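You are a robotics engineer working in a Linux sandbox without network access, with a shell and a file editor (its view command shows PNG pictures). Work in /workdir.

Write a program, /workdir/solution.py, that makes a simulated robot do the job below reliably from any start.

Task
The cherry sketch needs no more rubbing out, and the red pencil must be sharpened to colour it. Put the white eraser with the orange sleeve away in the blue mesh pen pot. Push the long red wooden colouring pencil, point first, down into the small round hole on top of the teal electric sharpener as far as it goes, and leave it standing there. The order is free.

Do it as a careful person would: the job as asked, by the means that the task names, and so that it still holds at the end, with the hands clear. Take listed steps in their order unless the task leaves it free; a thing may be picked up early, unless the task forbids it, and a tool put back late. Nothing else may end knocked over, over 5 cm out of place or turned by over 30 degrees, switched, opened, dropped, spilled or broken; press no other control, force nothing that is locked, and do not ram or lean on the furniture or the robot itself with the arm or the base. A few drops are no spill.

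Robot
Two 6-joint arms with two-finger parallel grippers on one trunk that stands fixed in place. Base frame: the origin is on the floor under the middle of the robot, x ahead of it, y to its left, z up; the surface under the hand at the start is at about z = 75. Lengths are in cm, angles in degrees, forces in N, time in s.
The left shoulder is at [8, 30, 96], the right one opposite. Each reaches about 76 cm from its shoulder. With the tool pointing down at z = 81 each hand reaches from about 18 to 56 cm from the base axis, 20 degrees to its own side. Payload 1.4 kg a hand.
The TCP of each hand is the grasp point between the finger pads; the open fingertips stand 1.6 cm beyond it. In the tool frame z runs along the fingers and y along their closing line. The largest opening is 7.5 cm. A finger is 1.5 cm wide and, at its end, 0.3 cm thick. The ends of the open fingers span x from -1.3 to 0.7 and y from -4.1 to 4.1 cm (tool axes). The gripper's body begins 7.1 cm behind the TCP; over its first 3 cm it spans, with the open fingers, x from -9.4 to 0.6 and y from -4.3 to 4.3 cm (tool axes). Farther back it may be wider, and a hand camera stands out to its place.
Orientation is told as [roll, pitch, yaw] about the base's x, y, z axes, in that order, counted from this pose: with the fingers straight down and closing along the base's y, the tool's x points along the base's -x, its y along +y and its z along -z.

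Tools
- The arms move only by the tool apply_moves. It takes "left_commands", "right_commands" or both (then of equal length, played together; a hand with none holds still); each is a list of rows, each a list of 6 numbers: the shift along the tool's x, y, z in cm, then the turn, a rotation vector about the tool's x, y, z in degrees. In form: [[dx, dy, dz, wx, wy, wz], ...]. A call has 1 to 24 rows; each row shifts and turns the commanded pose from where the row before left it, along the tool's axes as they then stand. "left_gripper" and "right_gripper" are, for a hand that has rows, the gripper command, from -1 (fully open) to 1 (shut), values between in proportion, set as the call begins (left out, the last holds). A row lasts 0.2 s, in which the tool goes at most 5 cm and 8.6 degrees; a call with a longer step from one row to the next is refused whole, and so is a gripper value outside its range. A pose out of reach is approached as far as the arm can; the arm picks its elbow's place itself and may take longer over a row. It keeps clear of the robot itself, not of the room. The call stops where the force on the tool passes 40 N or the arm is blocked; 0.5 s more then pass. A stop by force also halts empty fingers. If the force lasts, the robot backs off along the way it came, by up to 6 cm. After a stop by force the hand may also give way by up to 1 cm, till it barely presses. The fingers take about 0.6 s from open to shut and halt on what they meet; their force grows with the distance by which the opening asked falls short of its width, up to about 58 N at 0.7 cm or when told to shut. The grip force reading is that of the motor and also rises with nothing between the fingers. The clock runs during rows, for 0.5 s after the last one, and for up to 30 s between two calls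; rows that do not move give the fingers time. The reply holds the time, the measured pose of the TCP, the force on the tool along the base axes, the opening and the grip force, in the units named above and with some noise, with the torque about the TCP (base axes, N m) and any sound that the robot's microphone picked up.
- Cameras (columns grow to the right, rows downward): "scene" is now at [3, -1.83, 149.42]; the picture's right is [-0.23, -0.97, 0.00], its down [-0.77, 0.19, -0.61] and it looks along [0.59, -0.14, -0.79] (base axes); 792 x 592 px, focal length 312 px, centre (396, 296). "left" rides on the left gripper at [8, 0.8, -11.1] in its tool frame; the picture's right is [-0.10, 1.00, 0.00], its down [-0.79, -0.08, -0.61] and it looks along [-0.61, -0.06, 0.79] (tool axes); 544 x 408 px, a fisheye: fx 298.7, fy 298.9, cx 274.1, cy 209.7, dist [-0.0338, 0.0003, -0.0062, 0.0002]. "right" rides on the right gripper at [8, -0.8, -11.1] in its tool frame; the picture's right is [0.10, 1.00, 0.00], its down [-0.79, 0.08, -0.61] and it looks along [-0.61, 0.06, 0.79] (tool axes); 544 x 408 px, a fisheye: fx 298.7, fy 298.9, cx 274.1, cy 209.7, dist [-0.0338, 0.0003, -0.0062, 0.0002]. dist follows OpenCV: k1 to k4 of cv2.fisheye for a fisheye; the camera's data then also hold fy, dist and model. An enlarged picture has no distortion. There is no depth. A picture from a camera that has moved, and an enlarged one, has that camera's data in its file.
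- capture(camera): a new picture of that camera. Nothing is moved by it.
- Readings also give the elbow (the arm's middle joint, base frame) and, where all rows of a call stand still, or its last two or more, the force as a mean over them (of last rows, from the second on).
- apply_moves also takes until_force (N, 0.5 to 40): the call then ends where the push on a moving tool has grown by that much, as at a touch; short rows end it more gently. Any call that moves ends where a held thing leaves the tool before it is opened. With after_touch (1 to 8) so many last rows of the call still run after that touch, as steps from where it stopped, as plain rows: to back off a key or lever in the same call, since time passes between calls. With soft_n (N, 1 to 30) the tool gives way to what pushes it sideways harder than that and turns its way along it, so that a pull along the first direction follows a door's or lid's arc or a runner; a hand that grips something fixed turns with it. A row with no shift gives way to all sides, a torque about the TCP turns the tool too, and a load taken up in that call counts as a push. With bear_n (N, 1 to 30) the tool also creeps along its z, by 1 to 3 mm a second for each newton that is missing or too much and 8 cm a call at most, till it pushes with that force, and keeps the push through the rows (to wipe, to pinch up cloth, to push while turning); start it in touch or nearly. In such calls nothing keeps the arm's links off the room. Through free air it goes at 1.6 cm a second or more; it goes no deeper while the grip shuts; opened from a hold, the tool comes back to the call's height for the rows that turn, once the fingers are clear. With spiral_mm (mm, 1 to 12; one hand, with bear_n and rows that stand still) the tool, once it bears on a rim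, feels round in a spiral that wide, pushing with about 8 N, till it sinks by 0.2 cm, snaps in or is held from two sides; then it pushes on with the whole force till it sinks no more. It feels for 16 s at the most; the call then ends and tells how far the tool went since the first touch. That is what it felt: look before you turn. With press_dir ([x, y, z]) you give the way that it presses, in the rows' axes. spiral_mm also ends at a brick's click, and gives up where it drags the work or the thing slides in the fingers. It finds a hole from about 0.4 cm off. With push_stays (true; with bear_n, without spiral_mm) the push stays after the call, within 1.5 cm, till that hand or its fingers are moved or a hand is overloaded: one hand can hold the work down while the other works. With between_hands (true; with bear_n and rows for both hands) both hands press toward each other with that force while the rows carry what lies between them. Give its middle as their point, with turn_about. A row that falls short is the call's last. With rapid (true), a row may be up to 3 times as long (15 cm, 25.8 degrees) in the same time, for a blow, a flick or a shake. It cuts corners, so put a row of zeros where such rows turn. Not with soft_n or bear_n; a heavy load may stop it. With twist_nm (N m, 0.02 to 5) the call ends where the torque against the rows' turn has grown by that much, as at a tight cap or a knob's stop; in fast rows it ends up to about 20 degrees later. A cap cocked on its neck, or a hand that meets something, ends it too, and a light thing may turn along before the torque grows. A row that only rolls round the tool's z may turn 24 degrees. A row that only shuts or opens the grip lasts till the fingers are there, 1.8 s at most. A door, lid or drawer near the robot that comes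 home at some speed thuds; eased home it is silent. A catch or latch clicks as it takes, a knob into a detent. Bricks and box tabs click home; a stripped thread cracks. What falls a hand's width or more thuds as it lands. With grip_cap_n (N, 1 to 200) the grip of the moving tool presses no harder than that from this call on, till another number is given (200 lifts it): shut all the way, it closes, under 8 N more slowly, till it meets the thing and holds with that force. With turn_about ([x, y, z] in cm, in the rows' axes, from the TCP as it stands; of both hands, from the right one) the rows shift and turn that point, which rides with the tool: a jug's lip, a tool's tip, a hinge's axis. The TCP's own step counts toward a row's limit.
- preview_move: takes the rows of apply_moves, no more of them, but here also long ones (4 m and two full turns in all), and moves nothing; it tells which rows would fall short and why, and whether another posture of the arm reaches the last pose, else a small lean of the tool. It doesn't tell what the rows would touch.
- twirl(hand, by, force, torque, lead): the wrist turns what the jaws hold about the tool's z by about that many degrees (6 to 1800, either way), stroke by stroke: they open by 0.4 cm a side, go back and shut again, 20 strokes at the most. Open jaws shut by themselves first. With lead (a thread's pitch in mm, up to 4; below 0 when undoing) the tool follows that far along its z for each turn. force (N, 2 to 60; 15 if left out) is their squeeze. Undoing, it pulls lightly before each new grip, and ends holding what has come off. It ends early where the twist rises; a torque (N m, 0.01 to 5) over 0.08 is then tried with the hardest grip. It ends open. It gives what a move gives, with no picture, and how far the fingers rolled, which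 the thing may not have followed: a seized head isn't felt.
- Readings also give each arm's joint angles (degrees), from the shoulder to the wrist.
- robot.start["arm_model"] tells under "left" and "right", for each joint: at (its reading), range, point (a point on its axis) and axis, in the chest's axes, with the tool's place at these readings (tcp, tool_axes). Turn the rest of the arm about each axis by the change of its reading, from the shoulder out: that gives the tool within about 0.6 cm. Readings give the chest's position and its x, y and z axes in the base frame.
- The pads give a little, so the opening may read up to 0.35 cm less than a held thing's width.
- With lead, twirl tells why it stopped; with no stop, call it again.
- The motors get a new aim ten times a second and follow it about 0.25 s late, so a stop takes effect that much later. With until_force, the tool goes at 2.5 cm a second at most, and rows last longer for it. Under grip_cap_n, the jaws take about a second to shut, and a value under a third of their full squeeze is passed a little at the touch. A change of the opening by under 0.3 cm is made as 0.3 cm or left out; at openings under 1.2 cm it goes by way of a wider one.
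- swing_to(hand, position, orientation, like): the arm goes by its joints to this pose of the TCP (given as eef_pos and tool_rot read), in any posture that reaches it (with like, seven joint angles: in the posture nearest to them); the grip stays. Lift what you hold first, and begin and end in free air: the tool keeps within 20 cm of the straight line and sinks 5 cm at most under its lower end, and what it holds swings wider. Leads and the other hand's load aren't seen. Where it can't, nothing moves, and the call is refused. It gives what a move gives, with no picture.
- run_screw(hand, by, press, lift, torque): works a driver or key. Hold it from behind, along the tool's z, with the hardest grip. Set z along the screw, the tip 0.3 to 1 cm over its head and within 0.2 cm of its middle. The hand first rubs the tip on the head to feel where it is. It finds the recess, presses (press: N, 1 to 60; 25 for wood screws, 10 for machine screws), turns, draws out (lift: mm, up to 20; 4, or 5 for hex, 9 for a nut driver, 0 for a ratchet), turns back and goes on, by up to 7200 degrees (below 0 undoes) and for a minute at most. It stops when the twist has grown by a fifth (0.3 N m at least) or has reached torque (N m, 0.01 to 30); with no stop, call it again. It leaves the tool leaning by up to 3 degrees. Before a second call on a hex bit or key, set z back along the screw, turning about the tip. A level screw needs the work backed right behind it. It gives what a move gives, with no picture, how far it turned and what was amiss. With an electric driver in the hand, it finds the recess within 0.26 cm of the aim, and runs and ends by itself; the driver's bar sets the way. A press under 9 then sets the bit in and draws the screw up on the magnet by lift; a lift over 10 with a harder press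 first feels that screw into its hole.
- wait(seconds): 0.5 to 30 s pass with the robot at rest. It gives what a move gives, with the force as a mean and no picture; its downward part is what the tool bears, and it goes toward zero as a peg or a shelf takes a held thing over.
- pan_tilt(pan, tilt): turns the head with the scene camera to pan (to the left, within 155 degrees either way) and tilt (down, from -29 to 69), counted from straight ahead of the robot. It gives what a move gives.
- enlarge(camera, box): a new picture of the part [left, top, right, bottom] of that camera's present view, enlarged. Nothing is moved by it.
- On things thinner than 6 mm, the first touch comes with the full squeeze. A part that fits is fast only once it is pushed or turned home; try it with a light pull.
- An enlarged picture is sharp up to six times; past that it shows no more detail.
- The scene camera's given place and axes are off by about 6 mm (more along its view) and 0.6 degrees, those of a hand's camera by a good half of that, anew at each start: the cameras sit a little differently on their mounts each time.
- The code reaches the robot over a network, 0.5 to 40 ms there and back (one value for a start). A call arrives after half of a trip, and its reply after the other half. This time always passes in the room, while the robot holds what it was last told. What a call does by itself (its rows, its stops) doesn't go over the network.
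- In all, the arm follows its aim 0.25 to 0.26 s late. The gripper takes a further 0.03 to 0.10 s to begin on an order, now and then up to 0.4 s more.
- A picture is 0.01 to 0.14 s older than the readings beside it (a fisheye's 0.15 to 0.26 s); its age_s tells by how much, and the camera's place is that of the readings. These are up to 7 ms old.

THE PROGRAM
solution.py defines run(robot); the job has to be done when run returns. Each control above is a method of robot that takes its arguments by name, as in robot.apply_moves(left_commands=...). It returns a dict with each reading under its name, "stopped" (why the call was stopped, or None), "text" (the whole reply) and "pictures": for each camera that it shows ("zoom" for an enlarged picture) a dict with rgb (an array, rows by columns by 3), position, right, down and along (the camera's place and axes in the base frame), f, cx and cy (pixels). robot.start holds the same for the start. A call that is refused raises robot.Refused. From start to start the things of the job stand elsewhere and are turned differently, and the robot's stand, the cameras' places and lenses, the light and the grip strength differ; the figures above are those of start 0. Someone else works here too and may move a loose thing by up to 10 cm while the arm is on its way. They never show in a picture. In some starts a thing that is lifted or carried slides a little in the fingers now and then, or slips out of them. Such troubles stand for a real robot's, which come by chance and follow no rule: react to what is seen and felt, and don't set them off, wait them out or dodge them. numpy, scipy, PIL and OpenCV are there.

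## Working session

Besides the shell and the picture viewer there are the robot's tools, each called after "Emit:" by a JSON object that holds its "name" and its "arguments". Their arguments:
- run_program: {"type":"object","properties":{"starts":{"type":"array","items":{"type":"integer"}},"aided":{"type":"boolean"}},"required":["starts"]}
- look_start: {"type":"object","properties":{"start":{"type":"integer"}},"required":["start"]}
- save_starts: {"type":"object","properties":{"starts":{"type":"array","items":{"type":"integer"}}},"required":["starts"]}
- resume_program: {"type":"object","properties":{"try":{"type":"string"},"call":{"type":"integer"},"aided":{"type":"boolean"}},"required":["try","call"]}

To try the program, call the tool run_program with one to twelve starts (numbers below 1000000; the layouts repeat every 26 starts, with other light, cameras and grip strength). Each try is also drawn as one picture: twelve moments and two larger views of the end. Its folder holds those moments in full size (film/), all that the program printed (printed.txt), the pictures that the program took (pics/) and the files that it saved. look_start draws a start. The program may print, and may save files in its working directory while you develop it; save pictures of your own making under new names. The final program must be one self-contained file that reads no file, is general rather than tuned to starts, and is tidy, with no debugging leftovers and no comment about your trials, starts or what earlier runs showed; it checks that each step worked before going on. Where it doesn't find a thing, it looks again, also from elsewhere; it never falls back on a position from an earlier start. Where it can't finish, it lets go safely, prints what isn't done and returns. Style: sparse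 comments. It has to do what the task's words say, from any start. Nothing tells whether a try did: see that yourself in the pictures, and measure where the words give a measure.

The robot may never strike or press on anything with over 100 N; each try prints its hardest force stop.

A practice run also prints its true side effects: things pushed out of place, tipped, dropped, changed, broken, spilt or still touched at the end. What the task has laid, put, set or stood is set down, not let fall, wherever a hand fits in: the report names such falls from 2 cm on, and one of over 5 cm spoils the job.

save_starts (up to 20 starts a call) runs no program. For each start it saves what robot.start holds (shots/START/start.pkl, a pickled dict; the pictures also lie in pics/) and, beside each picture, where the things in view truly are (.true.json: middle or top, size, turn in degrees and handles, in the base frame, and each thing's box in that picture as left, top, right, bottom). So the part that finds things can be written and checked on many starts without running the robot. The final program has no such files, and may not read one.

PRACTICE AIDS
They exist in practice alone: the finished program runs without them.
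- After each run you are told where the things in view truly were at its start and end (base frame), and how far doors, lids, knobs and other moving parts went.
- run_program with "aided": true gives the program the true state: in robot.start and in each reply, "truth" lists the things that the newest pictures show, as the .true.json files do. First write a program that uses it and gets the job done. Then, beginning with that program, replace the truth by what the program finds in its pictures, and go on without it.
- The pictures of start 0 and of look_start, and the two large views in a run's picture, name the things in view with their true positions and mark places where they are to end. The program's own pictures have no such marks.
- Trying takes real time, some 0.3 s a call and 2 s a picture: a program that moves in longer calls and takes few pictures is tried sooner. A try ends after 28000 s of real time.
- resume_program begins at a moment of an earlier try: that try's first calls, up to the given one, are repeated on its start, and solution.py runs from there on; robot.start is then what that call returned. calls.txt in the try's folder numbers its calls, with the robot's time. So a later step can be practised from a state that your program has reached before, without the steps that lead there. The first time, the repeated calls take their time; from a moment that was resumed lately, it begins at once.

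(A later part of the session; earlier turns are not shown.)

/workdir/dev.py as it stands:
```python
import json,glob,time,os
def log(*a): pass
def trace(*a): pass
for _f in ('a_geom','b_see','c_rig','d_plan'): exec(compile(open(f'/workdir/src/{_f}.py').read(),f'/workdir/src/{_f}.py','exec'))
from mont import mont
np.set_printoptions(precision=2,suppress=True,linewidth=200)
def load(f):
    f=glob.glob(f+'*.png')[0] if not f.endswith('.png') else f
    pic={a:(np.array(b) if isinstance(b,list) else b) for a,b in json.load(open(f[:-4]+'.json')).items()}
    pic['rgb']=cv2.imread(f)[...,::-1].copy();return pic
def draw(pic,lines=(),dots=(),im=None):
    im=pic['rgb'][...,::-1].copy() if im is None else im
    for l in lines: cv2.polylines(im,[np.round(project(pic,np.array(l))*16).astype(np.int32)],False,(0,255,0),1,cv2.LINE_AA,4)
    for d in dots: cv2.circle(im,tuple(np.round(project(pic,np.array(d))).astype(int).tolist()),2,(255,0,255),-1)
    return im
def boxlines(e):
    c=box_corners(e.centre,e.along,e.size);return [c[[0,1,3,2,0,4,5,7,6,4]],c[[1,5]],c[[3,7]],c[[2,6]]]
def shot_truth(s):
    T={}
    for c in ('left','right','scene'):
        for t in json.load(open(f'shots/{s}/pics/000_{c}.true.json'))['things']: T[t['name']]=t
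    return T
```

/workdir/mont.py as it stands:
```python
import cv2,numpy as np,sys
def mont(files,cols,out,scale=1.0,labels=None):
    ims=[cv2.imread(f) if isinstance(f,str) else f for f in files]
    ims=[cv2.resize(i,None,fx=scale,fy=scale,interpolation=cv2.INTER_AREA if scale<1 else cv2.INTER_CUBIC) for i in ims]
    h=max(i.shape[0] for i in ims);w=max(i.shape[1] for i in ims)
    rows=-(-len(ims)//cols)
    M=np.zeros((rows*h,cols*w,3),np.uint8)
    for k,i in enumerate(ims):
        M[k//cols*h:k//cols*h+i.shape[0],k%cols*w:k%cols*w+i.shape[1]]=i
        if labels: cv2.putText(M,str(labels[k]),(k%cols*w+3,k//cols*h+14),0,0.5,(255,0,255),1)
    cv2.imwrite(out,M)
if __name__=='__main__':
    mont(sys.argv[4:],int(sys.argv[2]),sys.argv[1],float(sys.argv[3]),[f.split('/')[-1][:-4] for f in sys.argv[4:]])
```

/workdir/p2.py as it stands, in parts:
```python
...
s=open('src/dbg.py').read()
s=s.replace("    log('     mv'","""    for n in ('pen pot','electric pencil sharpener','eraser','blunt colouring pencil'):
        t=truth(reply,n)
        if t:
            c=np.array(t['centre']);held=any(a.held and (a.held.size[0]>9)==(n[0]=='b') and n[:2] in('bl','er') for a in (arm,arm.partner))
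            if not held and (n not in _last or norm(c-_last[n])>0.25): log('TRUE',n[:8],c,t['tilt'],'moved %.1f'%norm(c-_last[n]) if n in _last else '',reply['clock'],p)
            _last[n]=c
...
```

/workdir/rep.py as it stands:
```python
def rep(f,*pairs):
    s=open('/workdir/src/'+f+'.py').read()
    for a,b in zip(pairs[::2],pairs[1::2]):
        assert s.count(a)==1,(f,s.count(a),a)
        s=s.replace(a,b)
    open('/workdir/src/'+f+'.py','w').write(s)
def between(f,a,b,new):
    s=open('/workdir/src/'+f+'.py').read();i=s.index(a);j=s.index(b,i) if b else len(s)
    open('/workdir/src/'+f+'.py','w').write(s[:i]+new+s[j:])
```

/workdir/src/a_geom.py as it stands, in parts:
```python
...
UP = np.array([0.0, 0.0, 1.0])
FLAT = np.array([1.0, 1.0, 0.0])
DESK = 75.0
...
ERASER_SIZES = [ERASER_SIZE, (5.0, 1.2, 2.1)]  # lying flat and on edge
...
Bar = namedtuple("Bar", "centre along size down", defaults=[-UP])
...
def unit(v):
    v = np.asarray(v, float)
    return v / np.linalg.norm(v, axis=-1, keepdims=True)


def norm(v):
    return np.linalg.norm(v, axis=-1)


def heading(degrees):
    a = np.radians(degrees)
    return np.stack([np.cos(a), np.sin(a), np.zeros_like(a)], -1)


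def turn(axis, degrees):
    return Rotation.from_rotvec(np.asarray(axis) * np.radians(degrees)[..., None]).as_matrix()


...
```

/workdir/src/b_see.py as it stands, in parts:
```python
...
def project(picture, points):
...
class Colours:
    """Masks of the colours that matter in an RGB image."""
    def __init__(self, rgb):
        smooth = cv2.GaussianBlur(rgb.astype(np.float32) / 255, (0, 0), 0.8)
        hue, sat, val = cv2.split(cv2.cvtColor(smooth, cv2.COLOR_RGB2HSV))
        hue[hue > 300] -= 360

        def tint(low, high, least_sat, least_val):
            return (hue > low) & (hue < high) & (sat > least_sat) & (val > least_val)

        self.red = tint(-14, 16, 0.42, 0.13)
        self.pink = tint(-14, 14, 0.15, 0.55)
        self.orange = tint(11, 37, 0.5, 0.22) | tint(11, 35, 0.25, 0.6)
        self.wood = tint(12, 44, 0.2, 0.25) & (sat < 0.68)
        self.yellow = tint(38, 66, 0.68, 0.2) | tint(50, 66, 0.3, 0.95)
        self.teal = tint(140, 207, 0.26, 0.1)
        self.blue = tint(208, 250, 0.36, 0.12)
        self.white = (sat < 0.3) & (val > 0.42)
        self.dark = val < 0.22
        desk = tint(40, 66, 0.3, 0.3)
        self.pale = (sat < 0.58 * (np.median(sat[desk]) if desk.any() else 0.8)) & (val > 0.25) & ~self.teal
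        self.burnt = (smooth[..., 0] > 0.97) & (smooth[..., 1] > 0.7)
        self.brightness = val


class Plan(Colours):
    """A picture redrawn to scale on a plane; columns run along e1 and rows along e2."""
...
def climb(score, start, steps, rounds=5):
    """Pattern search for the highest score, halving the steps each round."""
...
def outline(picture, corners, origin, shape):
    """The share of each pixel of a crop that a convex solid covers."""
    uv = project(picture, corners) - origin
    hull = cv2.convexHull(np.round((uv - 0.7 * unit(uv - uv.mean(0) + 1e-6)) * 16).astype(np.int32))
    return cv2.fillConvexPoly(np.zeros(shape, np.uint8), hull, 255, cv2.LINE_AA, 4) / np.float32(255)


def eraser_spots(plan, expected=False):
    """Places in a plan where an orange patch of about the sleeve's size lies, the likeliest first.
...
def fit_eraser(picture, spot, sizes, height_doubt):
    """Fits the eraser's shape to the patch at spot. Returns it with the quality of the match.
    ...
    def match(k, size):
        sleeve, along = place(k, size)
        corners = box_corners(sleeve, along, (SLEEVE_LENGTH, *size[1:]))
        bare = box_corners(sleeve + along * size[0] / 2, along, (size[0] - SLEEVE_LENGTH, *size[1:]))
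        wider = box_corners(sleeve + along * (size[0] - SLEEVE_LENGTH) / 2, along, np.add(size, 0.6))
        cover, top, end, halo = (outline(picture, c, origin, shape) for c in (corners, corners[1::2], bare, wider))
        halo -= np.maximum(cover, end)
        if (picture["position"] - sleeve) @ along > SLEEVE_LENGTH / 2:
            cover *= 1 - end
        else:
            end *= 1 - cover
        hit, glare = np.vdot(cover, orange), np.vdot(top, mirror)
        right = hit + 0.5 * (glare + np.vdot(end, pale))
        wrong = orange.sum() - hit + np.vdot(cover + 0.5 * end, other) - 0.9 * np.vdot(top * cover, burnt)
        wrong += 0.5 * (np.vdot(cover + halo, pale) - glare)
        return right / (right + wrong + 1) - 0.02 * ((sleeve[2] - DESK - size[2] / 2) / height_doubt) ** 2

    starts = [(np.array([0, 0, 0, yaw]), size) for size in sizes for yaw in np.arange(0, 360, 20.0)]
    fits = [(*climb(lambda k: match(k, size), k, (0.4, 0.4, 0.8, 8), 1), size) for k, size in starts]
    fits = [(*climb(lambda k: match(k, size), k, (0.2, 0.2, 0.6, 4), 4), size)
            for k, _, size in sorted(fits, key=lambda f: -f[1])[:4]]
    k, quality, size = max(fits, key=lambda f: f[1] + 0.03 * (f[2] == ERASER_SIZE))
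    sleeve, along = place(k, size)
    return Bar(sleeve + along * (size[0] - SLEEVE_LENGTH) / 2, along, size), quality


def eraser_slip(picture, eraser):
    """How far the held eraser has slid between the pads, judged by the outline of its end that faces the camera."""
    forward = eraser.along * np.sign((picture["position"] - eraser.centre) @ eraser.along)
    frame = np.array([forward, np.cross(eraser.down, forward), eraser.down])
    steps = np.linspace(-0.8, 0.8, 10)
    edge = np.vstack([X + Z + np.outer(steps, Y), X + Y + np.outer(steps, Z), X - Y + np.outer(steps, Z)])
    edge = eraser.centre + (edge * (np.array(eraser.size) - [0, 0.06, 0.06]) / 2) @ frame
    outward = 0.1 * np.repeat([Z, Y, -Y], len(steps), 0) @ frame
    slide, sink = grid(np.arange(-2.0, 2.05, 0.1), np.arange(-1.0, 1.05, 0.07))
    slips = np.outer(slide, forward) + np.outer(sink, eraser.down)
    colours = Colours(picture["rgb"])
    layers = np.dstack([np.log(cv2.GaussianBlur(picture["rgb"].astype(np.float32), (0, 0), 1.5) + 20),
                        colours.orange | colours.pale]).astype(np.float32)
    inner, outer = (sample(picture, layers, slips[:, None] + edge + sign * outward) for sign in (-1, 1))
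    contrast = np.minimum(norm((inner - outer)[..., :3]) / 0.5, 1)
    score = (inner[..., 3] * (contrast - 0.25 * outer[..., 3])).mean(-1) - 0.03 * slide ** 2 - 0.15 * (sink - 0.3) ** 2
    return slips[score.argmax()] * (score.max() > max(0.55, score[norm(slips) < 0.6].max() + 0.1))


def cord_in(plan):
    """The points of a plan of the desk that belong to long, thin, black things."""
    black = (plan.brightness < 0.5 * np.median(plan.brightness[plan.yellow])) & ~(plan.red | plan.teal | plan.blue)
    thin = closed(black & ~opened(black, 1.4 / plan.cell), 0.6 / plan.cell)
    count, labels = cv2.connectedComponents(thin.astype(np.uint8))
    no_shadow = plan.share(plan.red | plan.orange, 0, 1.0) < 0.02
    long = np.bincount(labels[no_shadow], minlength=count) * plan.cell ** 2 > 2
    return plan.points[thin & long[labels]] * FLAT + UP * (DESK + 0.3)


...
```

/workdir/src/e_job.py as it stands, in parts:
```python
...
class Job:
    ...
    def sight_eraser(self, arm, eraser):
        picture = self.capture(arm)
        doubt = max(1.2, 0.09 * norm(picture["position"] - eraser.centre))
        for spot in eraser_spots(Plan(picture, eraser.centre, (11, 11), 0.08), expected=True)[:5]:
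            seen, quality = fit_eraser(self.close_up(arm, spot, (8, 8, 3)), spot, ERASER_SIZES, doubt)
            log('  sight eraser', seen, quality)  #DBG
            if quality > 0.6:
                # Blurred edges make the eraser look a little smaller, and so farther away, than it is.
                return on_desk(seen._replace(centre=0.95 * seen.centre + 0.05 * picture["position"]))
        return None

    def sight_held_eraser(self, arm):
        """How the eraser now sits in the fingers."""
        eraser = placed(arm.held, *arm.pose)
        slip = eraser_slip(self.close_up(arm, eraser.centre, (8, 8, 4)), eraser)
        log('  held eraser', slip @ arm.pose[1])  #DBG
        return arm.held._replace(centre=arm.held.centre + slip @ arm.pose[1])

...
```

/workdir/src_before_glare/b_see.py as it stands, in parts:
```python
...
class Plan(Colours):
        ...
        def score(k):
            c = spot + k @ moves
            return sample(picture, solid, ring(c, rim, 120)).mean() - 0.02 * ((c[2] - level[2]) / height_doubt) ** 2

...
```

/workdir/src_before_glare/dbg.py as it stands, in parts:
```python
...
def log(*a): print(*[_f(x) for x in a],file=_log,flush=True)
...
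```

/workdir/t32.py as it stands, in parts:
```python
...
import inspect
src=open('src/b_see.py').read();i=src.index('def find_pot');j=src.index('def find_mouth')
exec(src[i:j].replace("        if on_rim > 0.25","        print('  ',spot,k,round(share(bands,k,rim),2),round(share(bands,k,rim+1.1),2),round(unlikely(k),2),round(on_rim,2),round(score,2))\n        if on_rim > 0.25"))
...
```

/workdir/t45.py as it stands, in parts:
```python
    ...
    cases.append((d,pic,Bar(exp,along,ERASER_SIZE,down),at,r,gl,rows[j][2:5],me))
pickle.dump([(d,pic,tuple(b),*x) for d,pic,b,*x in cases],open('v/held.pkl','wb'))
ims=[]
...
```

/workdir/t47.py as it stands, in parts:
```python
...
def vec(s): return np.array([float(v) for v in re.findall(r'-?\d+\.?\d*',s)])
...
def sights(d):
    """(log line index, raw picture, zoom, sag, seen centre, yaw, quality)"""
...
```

View /workdir/v/a.png

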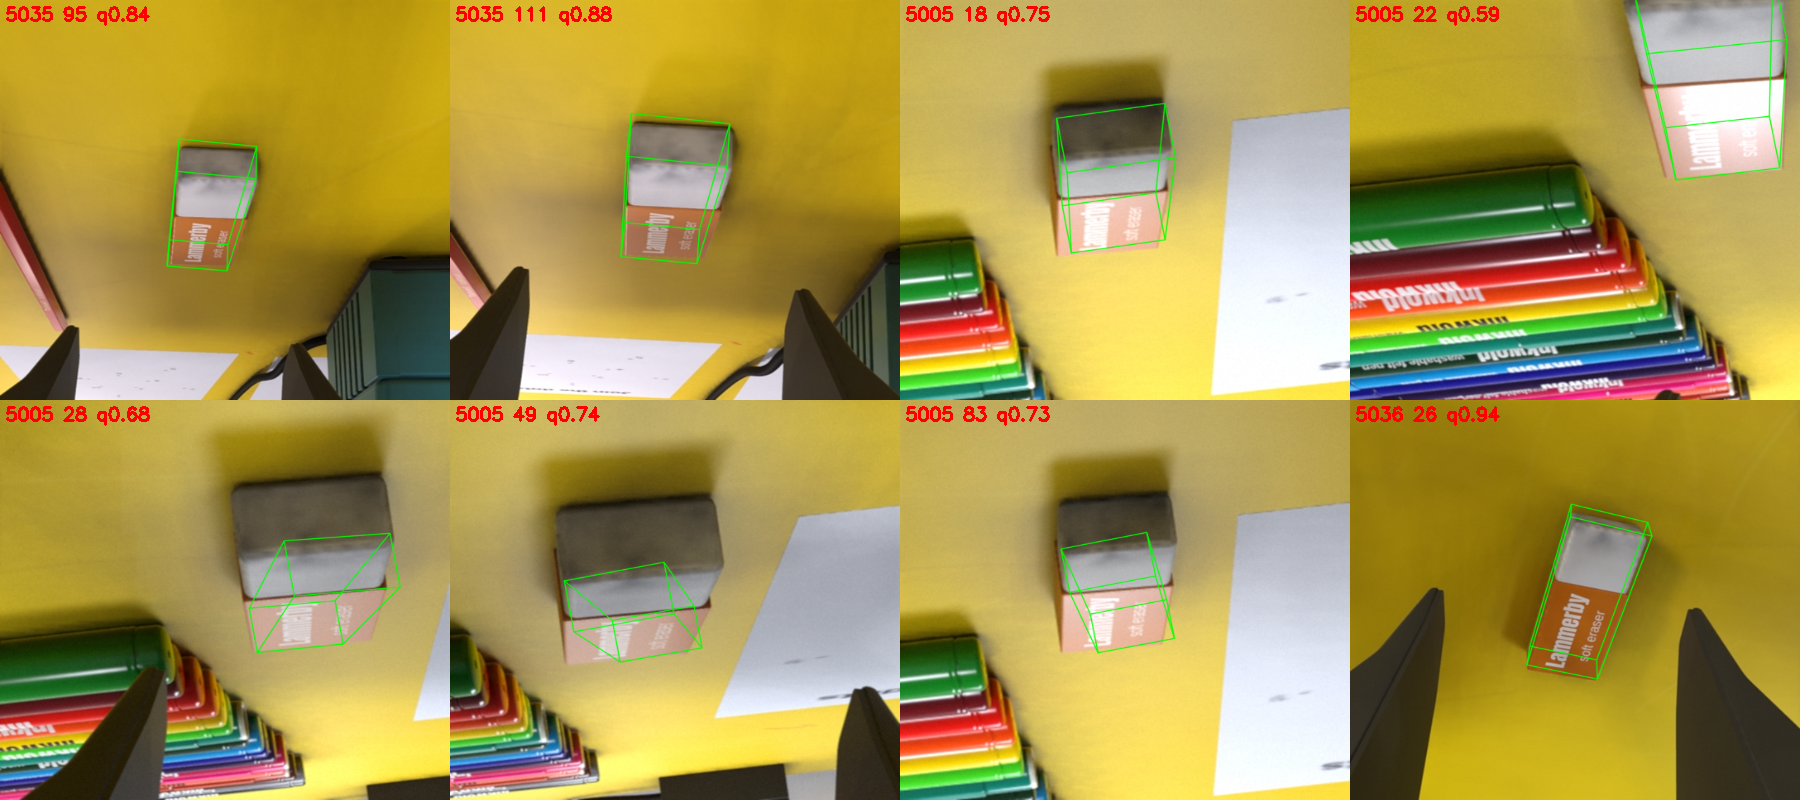

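```bash
cd /workdir && cat t16.py | head -40; cat > t48.py <<'E'
# collect hand-view eraser sightings with the position that the run finally confirmed
from t47 import *
import pickle
cases=[]
for d in sorted(glob.glob('runs/02[1236]_*')+glob.glob('runs/03*')):
    if not os.path.exists(d+'/log.txt'): continue
    L=open(d+'/log.txt').read().split('\n')
    try: S=sights(d)
    except Exception as e: print(d,e); continue
    for i,raw,z,sag,c,yaw,q,f in S:
        g=[l for l in L[:i] if l.startswith('grasp')][-1]; lean=float(g.split(']')[1].split()[0])
        t=[l for l in L[:i] if l.startswith('TRUE eraser')]
        nxt=[l for l in L[i+1:] if l.startswith(('   lower','grasp','TROUBLE','  sight'))][0]
        off=float(nxt.split()[-1]) if nxt.startswith('   lower') else None
        cases.append(dict(d=d,line=i+1,raw=raw,z=z,sag=sag,c=c,yaw=yaw,q=q,f=f,lean=lean,off=off,grasp=vec(g.split(']')[0].split('[')[1]),true=vec(t[-1][11:].split(']')[0]) if t else None))
pickle.dump(cases,open('v/sights.pkl','wb'));print(len(cases),sum(c['off'] is not None for c in cases))
for c in cases:
    if c['q']<0.8: print(c['d'],c['line'],c['lean'],c['c'],c['q'])
E
python3 t48.py
```

```text
from dev import *
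import pickle,sys
old={}
exec('def log(*a): pass\n'+open('src_before_glare/a_geom.py').read()+open('src_before_glare/b_see.py').read(),old)
cases=pickle.load(open('eraser_cases.pkl','rb'))
cases+=[(f'runs/018_start69/pics/{n:03d}_right.png',f'runs/018_start69/pics/{n+1:03d}_zoom.png',np.array([65.4,-9.1,75.6]),92) for n in (15,27)]
cases+=[(f'runs/018_start65/pics/059_right.png',)*2+(np.array([68,-4.3,75.6]),173)]
def sight(ns,a,b,c,**kw):
    for spot in ns['eraser_spots'](ns['Plan'](a,c,(9,9),0.08),**kw)[:3]:
        e,q=ns['fit_eraser'](b,spot,ERASER_SIZES,max(1.2,0.09*norm(a["position"]-spot)) if kw else 1.2)
        if q>0.6: return e,q
    return None,0
ims=[]
for a,b,c,yaw in cases:
    A,B=load(a),load(b);t=time.time()
    e,q=sight(globals(),A,B,c,expected=True);t=time.time()-t;e0,q0=sight(old,A,B,c)
    f=lambda e:'None' if e is None else '%s %4.0f %s'%(e.centre-c,(np.degrees(np.arctan2(e.along[1],e.along[0]))-yaw+180)%360-180,'EDGE' if e.size[2]>2 else '')
    diff=e is None or e0 is None or norm(e.centre-e0.centre)>0.35 or angle(e.along,e0.along)>4 or q<0.75
    if diff:
        print(a[5:16],a[-13:-4],f(e),'%.2f'%q,'|',f(e0),'%.2f'%q0,'%.1fs'%t)
        ims.append(cv2.resize(draw(B,boxlines(e) if e else []),(272,204)))
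mont(ims,6,'/tmp/m.png')
251 86
runs/026_start3003 24 51.41 [ 77.9  -11.75  75.89] 0.29
runs/032_start5005 18 51.41 [71.11 -3.08 75.89] 0.75
runs/032_start5005 22 51.41 [70.79 -3.97 75.58] 0.59
runs/032_start5005 28 51.41 [74.84 -4.31 75.38] 0.68
runs/032_start5005 41 51.41 [70.92 -3.07 75.96] 0.72
runs/032_start5005 49 51.41 [76.8  -3.93 75.28] 0.74
runs/032_start5005 62 51.41 [70.61 -3.05 76.11] 0.76
runs/032_start5005 70 51.41 [75.51 -4.72 75.36] 0.65
runs/032_start5005 83 51.41 [79.14 -3.29 73.19] 0.73
runs/032_start5005 96 51.41 [70.2  -3.11 76.33] 0.73
runs/032_start5005 100 51.41 [71.03 -3.99 75.58] 0.62
runs/032_start5005 104 51.41 [73.61 -4.21 75.25] 0.67
runs/032_start5005 117 51.41 [70.44 -3.07 76.21] 0.73
runs/032_start5005 125 51.41 [74.77 -4.11 75.09] 0.79
runs/032_start5005 138 51.41 [70.6  -3.06 76.15] 0.72
runs/032_start5005 146 51.41 [76.42 -5.09 75.26] 0.65
runs/032_start5005 159 51.41 [80.15 -3.32 72.98] 0.71
runs/032_start5005 273 51.41 [70.7  -3.08 76.14] 0.72
runs/032_start5005 293 46.68 [69.43 -3.07 76.6 ] 0.75
runs/032_start5009 23 45.0 [ 65.69 -10.19  73.16] 0.79
runs/032_start5009 115 40.0 [52.79  2.6  74.48] 0.75
runs/032_start5087 17 45.0 [ 67.67 -18.49  74.73] 0.26
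runs/032_start5087 24 45.0 [ 65.85 -10.14  73.08] 0.79
runs/032_start5087 39 45.0 [ 66.32 -10.06  75.51] 0.75
```

```bash
cd /workdir && cat > t49.py <<'E'
from dev import *
ims=[]
for f in ('runs/032_start5005/pics/029_zoom.png','runs/032_start5005/pics/090_zoom.png','runs/032_start5035/pics/120_zoom.png',[c['f'] for c in __import__('pickle').load(open('v/sights.pkl','rb')) if c['d'].endswith('032_start5009') and c['line']==115][0]):
    rgb=load(f)['rgb']; rgb=cv2.resize(rgb,(400,360),interpolation=cv2.INTER_AREA); c=Colours(rgb)
    hsv=cv2.cvtColor(cv2.GaussianBlur(rgb.astype(np.float32)/255,(0,0),1),cv2.COLOR_RGB2HSV)
    m=np.zeros_like(rgb); m[c.pale]=255; m[c.orange]=(0,128,255); m[c.dark]=(255,0,0)
    sat=cv2.applyColorMap((hsv[...,1]*255).astype(np.uint8),cv2.COLORMAP_TURBO)
    ims.append(np.vstack([rgb[...,::-1],m,sat]))
cv2.imwrite('v/a.png',np.hstack(ims))
E
python3 t49.py
```

```text
(no output)
```

View /workdir/v/a.png

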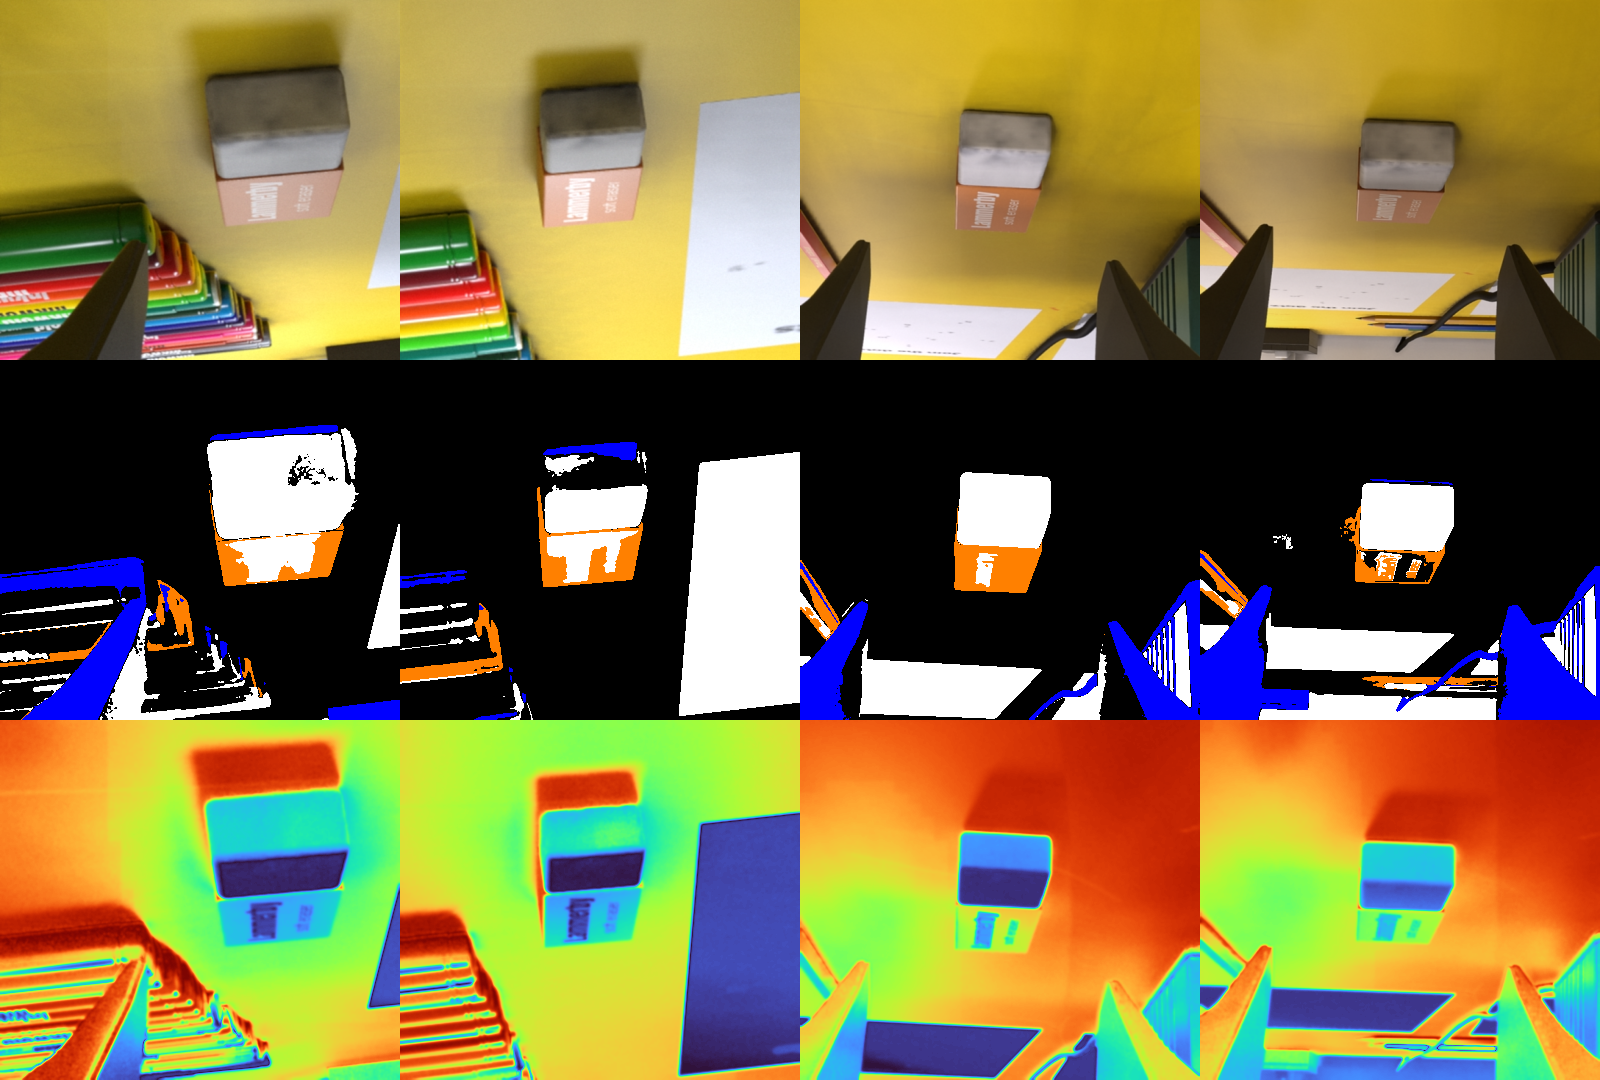

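```bash
cd /workdir && cp -r src src_v2 && python3 - <<'E'
from rep import *
rep('b_see','''self.orange = tint(11, 37, 0.5, 0.22) | tint(11, 35, 0.25, 0.6)''','''self.orange = tint(11, 37, 0.5, 0.22) | tint(11, 35, 0.25, 0.6) | tint(11, 30, 0.22, 0.48)''',
'''        self.pale = (sat < 0.58 * (np.median(sat[desk]) if desk.any() else 0.8)) & (val > 0.25) & ~self.teal
''','''        faded = 0.58 * (np.median(sat[desk]) if desk.any() else 0.8)
        self.pale = ((sat < faded) | (sat < 0.52) & (val < 0.45)) & (val > 0.25) & ~self.teal
''','''    starts = [(np.array([0, 0, 0, yaw]), size) for size in sizes for yaw in np.arange(0, 360, 20.0)]
    fits = [(*climb(lambda k: match(k, size), k, (0.4, 0.4, 0.8, 8), 1), size) for k, size in starts]
''','''    slant = norm(spot - picture["position"]) / (picture["position"] - spot)[2]
    starts = [(np.array([0, 0, -rise * slant, yaw]), size)
              for rise in (0, min(height_doubt, 1.2)) for size in sizes for yaw in np.arange(0, 360, 20.0)]
    starts = sorted(starts, key=lambda start: -match(*start))[:30]
    fits = [(*climb(lambda k: match(k, size), k, (0.4, 0.4, 0.8, 8), 1), size) for k, size in starts]
''')
E
cat > t50.py <<'E'
from dev import *
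import pickle,sys
from multiprocessing import Pool
cases=pickle.load(open('v/sights.pkl','rb'))
def one(c):
    raw,z=c['raw'],c['z']; centre=c['grasp']*FLAT+75.6*UP
    if c['q']>0.8: centre=c['c']*FLAT+75.6*UP
    doubt=max(1.2,0.09*norm(raw['position']-centre)); t=time.time()
    spots=eraser_spots(Plan(raw,centre,(11,11),0.08),expected=True)
    if not spots: return None
    mid=np.array(z['rgb'].shape[1::-1])/2
    spot=min(spots,key=lambda s:norm(project(z,s)-mid))
    e,q=fit_eraser(z,spot,ERASER_SIZES,doubt); return e.centre,np.degrees(np.arctan2(e.along[1],e.along[0])),q,e.size[2]>2,time.time()-t
if __name__=='__main__':
    R=Pool(2).map(one,cases); pickle.dump(R,open('v/fits_%s.pkl'%sys.argv[1],'wb')); dz=[]
    for c,r in zip(cases,R):
        if r is None: print(c['d'],c['line'],'no spot'); continue
        dy=(r[1]-c['yaw']+180)%360-180
        if norm(r[0]-c['c'])>0.7 or abs(dy)>5 or r[2]<0.8 or r[3]: print(c['d'][5:],c['line'],c['lean'],c['c'],c['q'],'->',r[0],'%.0f %.2f'%(r[1],r[2]),'EDGE'*r[3])
        if c['off'] is not None and abs(c['off'])<0.6: dz.append((c['c'][2]-75.6-c['off'],r[0][2]-75.6-c['off']))
    dz=np.array(dz);print(dz.mean(0),dz.std(0),'time',np.mean([r[4] for r in R if r]))
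E
OMP_NUM_THREADS=1 OPENBLAS_NUM_THREADS=1 python3 t50.py a
```

```text
026_start3003 24 51.41 [ 77.9  -11.75  75.89] 0.29 -> [ 81.8  -14.36  73.84] 159 0.40 
032_start5005 18 51.41 [71.11 -3.08 75.89] 0.75 -> [70.12 -3.17 76.26] 172 0.88 
032_start5005 22 51.41 [70.79 -3.97 75.58] 0.59 -> [ 76.76 -15.32  75.61] 73 0.38 
032_start5005 28 51.41 [74.84 -4.31 75.38] 0.68 -> [68.91 -3.93 76.55] 171 0.82 
032_start5005 41 51.41 [70.92 -3.07 75.96] 0.72 -> [70.22 -3.17 76.23] 172 0.88 
032_start5005 49 51.41 [76.8  -3.93 75.28] 0.74 -> [69.02 -3.69 76.5 ] 174 0.89 
032_start5005 70 51.41 [75.51 -4.72 75.36] 0.65 -> [68.35 -3.88 76.65] 170 0.78 
032_start5005 83 51.41 [79.14 -3.29 73.19] 0.73 -> [70.19 -3.16 76.22] 172 0.88 
032_start5005 100 51.41 [71.03 -3.99 75.58] 0.62 -> [68.48 -3.8  76.51] 171 0.93 
032_start5005 104 51.41 [73.61 -4.21 75.25] 0.67 -> [68.77 -3.97 76.38] 172 0.84 
032_start5005 125 51.41 [74.77 -4.11 75.09] 0.79 -> [69.13 -3.84 76.27] 172 0.88 
032_start5005 146 51.41 [76.42 -5.09 75.26] 0.65 -> [68.39 -3.91 76.64] 170 0.76 
032_start5005 159 51.41 [80.15 -3.32 72.98] 0.71 -> [69.96 -3.17 76.29] 172 0.86 
032_start5009 23 45.0 [ 65.69 -10.19  73.16] 0.79 -> [ 65.63 -10.29  73.16] 94 0.79 
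032_start5009 115 40.0 [52.79  2.6  74.48] 0.75 -> [52.45  2.47 74.62] 176 0.79 
032_start5087 17 45.0 [ 67.67 -18.49  74.73] 0.26 -> [ 68.98 -17.3   74.12] -179 0.27 
032_start5087 18 45.0 [ 66.1  -10.58  70.97] 0.8 -> [ 65.1  -10.54  71.74] 92 0.80 
032_start5087 24 45.0 [ 65.85 -10.14  73.08] 0.79 -> [ 65.88 -10.19  73.09] 93 0.80 
032_start5087 39 45.0 [ 66.32 -10.06  75.51] 0.75 -> [ 66.97 -10.13  75.31] 80 0.82 
[-0.39 -0.39] [0.3  0.29] time 1.955862045288086
```

```bash
cd /workdir && python3 - <<'E'
from rep import *
rep('b_see','''        cover, top, end, halo = (outline(picture, c, origin, shape) for c in (corners, corners[1::2], bare, wider))
''','''        pitch = turn(moves[1], k[4])
        cover, top, end, halo = (outline(picture, sleeve + (solid - sleeve) @ pitch, origin, shape)
                                 for solid in (corners, corners[1::2], bare, wider))
''','''        return right / (right + wrong + 1) - 0.02 * ((sleeve[2] - DESK - size[2] / 2) / height_doubt) ** 2
''','''        unlikely = ((sleeve[2] - DESK - size[2] / 2) ** 2 + (k[4] / 12) ** 2) / height_doubt ** 2
        return right / (right + wrong + 1) - 0.02 * unlikely
''','np.array([0, 0, -rise * slant, yaw])','np.array([0, 0, -rise * slant, yaw, 0])','(0.4, 0.4, 0.8, 8), 1)','(0.4, 0.4, 0.8, 8, 4), 1)','(0.2, 0.2, 0.6, 4), 4)','(0.2, 0.2, 0.6, 4, 4), 4)')
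E
cat >> t50.py <<'E'
    for c,r in zip(cases,R):
        if r and c['off'] is not None and abs(c['off'])<0.6 and abs(r[0][2]-75.6-c['off'])>0.65: print(c['d'][5:],c['line'],c['lean'],'%.2f %.2f'%(c['c'][2]-75.6-c['off'],r[0][2]-75.6-c['off']))
E
OMP_NUM_THREADS=1 OPENBLAS_NUM_THREADS=1 python3 t50.py b | grep -v 5005
```

```text
021_start62 32 25.0 [ 62.25 -24.29  76.02] 0.9 -> [ 62.83 -23.68  75.33] -157 0.94 
022_start1019 19 41.99 [ 66.36 -25.28  75.46] 0.91 -> [ 66.85 -25.92  75.13] 132 0.94 
023_start2014 18 5.0 [ 50.28 -16.88  76.01] 0.92 -> [ 50.42 -16.22  75.13] -97 0.94 
026_start2995 19 41.99 [ 66.31 -25.4   75.7 ] 0.9 -> [ 66.61 -25.95  75.34] 133 0.91 
026_start3003 24 51.41 [ 77.9  -11.75  75.89] 0.29 -> [ 77.95 -12.98  75.08] 160 0.47 
026_start3007 27 51.41 [65.98 -9.92 73.76] 0.87 -> [ 65.72 -10.42  74.19] 88 0.87 
026_start3007 72 51.41 [66.41 -7.9  73.91] 0.88 -> [66.45 -7.18 73.61] 72 0.89 
031_start5002 20 30.0 [ 62.   -24.56  76.18] 0.91 -> [ 62.71 -23.98  75.41] -158 0.94 
031_start5009 17 45.0 [ 65.17 -10.39  71.31] 0.81 -> [ 64.17 -10.44  71.96] 96 0.87 
031_start5009 90 35.0 [51.11  1.04 71.66] 0.87 -> [50.17  1.05 72.37] -179 0.89 
032_start5009 17 45.0 [ 64.99 -10.41  71.44] 0.81 -> [ 64.2  -10.46  71.95] 96 0.86 
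032_start5009 23 45.0 [ 65.69 -10.19  73.16] 0.79 -> [ 65.06 -10.32  73.45] 94 0.85 
032_start5009 38 45.0 [ 67.11 -10.1   75.13] 0.8 -> [ 65.95 -10.22  75.5 ] 90 0.86 
032_start5009 41 45.0 [ 66.72 -10.11  75.31] 0.84 -> [ 65.91 -10.2   75.68] 94 0.89 
032_start5009 77 40.0 [51.95  1.3  71.27] 0.87 -> [51.31  1.29 71.68] 180 0.88 
032_start5009 90 40.0 [51.65  1.35 71.45] 0.86 -> [50.81  1.33 72.  ] 180 0.88 
032_start5009 115 40.0 [52.79  2.6  74.48] 0.75 -> [51.35  2.46 74.99] 179 0.83 
032_start5035 29 45.0 [ 64.98 -10.03  72.01] 0.84 -> [ 64.39 -10.06  72.51] 94 0.88 
032_start5035 87 35.0 [51.02  1.44 72.04] 0.87 -> [50.22  1.57 72.63] -179 0.89 
032_start5087 17 45.0 [ 67.67 -18.49  74.73] 0.26 -> [ 66.93 -17.7   74.85] 160 0.32 
032_start5087 18 45.0 [ 66.1  -10.58  70.97] 0.8 -> [ 64.45 -10.49  72.15] 95 0.85 
032_start5087 78 40.0 [52.15  1.48 71.42] 0.85 -> [51.11  1.52 72.1 ] 180 0.89 
032_start5087 91 40.0 [51.77  1.53 71.53] 0.87 -> [50.72  1.56 72.27] 180 0.89 
[-0.39 -0.43] [0.3  0.27] time 3.21802316243905
021_start52 25 10.0 -0.71 -0.66
021_start81 27 25.0 -0.60 -0.72
022_start1007 42 10.0 -0.76 -0.72
022_start1025 24 24.25 -0.63 -0.75
022_start1030 24 37.36 -0.71 -0.66
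023_start2002 25 10.0 -0.71 -0.74
023_start2005 25 25.0 -0.65 -0.70
023_start2005 59 20.0 -0.65 -0.69
023_start2021 25 10.0 -0.71 -0.70
023_start2021 59 10.0 -0.84 -0.71
026_start3001 24 24.25 -0.78 -0.77
031_start5002 28 30.0 -0.24 -0.72
031_start5009 186 30.0 -1.03 -0.85
031_start5009 260 25.0 -1.04 -0.69
031_start5009 334 25.0 -0.96 -0.70
031_start5017 24 20.0 -0.69 -0.73
032_start5003 24 32.83 -0.73 -0.92
032_start5035 111 35.0 -0.81 -0.67
```

```bash
cd /workdir && cat > t51.py <<'E'
from dev import *
import pickle,re
def vec(s): return np.array([float(v) for v in re.findall(r'-?\d+\.?\d*',s)])
rows=pickle.load(open('v/poterr.pkl','rb'));cases=pickle.load(open('v/sights.pkl','rb'));R=pickle.load(open('v/fits_b.pkl','rb'));out=[]
for i,(d,f,e0,e1,e2,lean,more,at,exp,tr,pot,est,r) in enumerate(rows):
    if more: continue
    L=open(d+'/log.txt').read().split('\n')
    idx=[k for k,l in enumerate(L) if l.startswith('pot [') and '%.2f %.2f %.2f'%tuple(est) in l.split(']')[1]][0]
    cs=[(c,x) for c,x in zip(cases,R) if c['d']==d and c['line']<idx]
    if not cs or cs[-1][0]['off'] is None: continue
    c,x=cs[-1]
    slip=sum(vec(l[13:]) for l in L[c['line']:idx] if l.startswith('  held'))
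    side=unit(r[:,0]*FLAT); cam=c['raw']['position']; toward=heading(c['yaw']); toward=toward*np.sign(toward@(cam-c['c']))
    e=e0+(r@slip)@side
    if '032_' in d: e+=0.05*(cam-c['c'])@toward
    en=e-(x[0]-c['c'])@toward
    hd=(cam-x[0])@toward; plane=(75.6+c['off']-x[0][2])*hd/(cam-x[0])[2]
    out.append((e,en,hd,plane,c['lean'],lean,norm(slip)>0,e0)); print(d[5:],np.array(out[-1]))
o=np.array(out); pickle.dump(o,open('v/o.pkl','wb')); o=o[o[:,6]==0]
print(o.mean(0),o.std(0))
for cols in ([2],[3],[2,3],[2,3,5],[4,5],[3,4,5]):
    for const in (0,1):
        A=np.c_[o[:,cols],np.ones((len(o),const))]; k=np.linalg.lstsq(A,o[:,1],rcond=None)[0]; print(cols,const,k.round(3).tolist(),np.sqrt(((A@k-o[:,1])**2).mean()).round(2),np.abs(A@k-o[:,1]).max().round(2))
E
python3 t51.py | tail -30
```

```text
031_start5033 [ 0.87  1.   12.95  0.74 25.   20.    0.    0.87]
031_start5034 [ 0.65  0.56 13.35  0.63 32.83 40.    0.    0.65]
031_start5048 [ 0.38  0.42 13.32  0.21 40.   50.    0.    0.38]
031_start5065 [ 0.56  0.51 12.84  0.35 40.   15.    1.    1.13]
031_start5094 [ 0.41  0.63 11.34  0.42 20.   20.    0.    0.41]
031_start5095 [ 0.78  0.77 11.68  0.54 20.   20.    0.    0.78]
032_start5003 [ 0.78  0.84 13.84  1.06 32.83 30.    0.    0.09]
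032_start5005 [ 1.11  1.74 15.46  0.86 51.41 35.    0.    0.37]
032_start5009 [ 1.9   1.37 13.79  0.68 40.   20.    0.    1.19]
032_start5015 [ 0.84  0.69 12.58  0.21 30.   35.    0.    0.2 ]
032_start5031 [ 0.62  0.79 15.77  0.49 51.41 35.    0.   -0.16]
032_start5035 [ 1.39  1.06 14.46  1.03 35.   15.    1.    1.89]
032_start5035 [ 1.48  1.15 14.46  1.03 35.   15.    1.    1.96]
032_start5036 [-0.66 -0.43  7.48  0.29  5.   20.    0.   -1.03]
032_start5041 [ 0.48  0.49  9.55  0.39 17.15 20.    0.    0.  ]
032_start5061 [ 1.13  1.12 16.41  1.09 51.41 20.    0.    0.31]
032_start5087 [ 2.01  1.37 15.39  1.23 40.   20.    0.    1.21]
[ 0.7   0.71 12.25  0.54 25.88 25.    0.    0.57] [ 0.49  0.43  2.18  0.32 13.7   7.82  0.    0.47]
[2] 0 [0.06] 0.34 0.89
[2] 1 [0.147, -1.101] 0.29 0.64
[3] 0 [1.224] 0.31 0.78
[3] 1 [0.97, 0.184] 0.3 0.9
[2, 3] 0 [0.026, 0.761] 0.28 0.84
[2, 3] 1 [0.093, 0.515, -0.714] 0.26 0.57
[2, 3, 5] 0 [0.058, 0.575, -0.012] 0.27 0.79
[2, 3, 5] 1 [0.109, 0.404, -0.01, -0.614] 0.25 0.65
[4, 5] 0 [0.028, -0.002] 0.32 0.67
[4, 5] 1 [0.024, -0.019, 0.543] 0.28 0.73
[3, 4, 5] 0 [0.672, 0.015, -0.003] 0.26 0.64
[3, 4, 5] 1 [0.521, 0.016, -0.012, 0.309] 0.25 0.73
```

```bash
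cd /workdir && sed -i 's/0.95 \* seen.centre + 0.05 \* picture/0.94 * seen.centre + 0.06 * picture/' src/e_job.py && python3 t45.py && cat > t52.py <<'E'
from dev import *
import pickle,re,sys
C=pickle.load(open('v/held.pkl','rb')); rows=pickle.load(open('v/poterr.pkl','rb'))
first=[r for i,r in enumerate(rows) if not(i and rows[i-1][6]) and os.path.exists('%s/pics/%03d_zoom.png'%(r[0],int(os.path.basename(r[1])[:3])-1))]
src=open('src/b_see.py').read(); body=src[src.index('def eraser_slip'):src.index('def cord_in')]
for shrink in ([0,0.06,0.06],[0.1,0.14,0.14],[0.2,0.2,0.2]):
    ns=dict(globals()); exec(body.replace('[0, 0.06, 0.06]',str(shrink)).replace('return slips[score.argmax()] * (score.max() > max(0.55, score[norm(slips) < 0.6].max() + 0.1))','return slips[score.argmax()],score.max(),score[norm(slips)<0.6].max()'),ns)
    o=[]
    for (d,pic,b,at,r,gl,e,me),row in zip(C,first):
        b=Bar(*b); side=unit(r[:,0]*FLAT); e0=row[2]; up=row[4]
        if '032_' not in d: b=b._replace(centre=b.centre+0.7*b.along); e0-=0.7*b.along@side; up-=0.7*b.along[2]
        s,sc,near=ns['eraser_slip'](pic,b)
        flag=sc>max(0.55,near+0.1)
        o.append((e0,up,s@side,s[2],sc,flag))
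        if flag and shrink[0]==0.1: print(d[5:],np.array(o[-1]))
    o=np.array(o); g=o[:,4]>0.55
    print(shrink,'nominal %.2f %.2f'%(o[:,0].mean(),o[:,0].std()),'always %.2f %.2f'%((o[g,0]-o[g,2]).mean(),(o[g,0]-o[g,2]).std()),'n',g.sum(),len(o),'flagged',o[:,5].sum(),'%.2f %.2f'%((o[:,0]-o[:,2]*o[:,5]).mean(),(o[:,0]-o[:,2]*o[:,5]).std()),'score %.2f'%o[:,4].mean(), 'corr %.2f'%np.corrcoef(o[g,0],o[g,2])[0,1])
E
python3 t52.py
```

```text
54
[0, 0.06, 0.06] nominal 0.00 0.61 always 0.74 0.59 n 38 54 flagged 16.0 0.30 0.72 score 0.64 corr 0.40
021_start64 [-0.38  0.08 -0.89 -0.7   0.87  1.  ]
022_start1006 [-2.02 -0.38 -1.42 -0.69  0.56  1.  ]
022_start1007 [ 0.29  0.32 -1.01 -0.5   0.66  1.  ]
022_start1009 [-0.09 -0.01 -0.76 -0.55  0.88  1.  ]
022_start1010 [-0.77  0.55 -0.9   0.13  0.81  1.  ]
022_start1019 [-0.23  0.67 -0.89 -0.17  0.79  1.  ]
022_start1022 [-0.78  0.31 -1.05  0.41  0.74  1.  ]
023_start2011 [-0.22 -0.48 -0.36 -0.76  0.86  1.  ]
023_start2021 [-0.05  0.34 -0.8   0.08  0.59  1.  ]
026_start2995 [ 0.07  0.51 -1.26 -0.67  0.59  1.  ]
031_start5009 [ 0.5  -0.07 -0.68 -0.17  0.85  1.  ]
031_start5009 [ 0.27  0.11 -0.97 -0.35  0.76  1.  ]
031_start5095 [-0.24 -0.28 -0.8  -0.48  0.98  1.  ]
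032_start5036 [-1.03  0.48 -1.86  0.01  0.56  1.  ]
[0.1, 0.14, 0.14] nominal 0.00 0.61 always 0.50 0.60 n 40 54 flagged 14.0 0.26 0.60 score 0.66 corr 0.38
[0.2, 0.2, 0.2] nominal 0.00 0.61 always 0.40 0.61 n 41 54 flagged 7.0 0.11 0.57 score 0.67 corr 0.50
```

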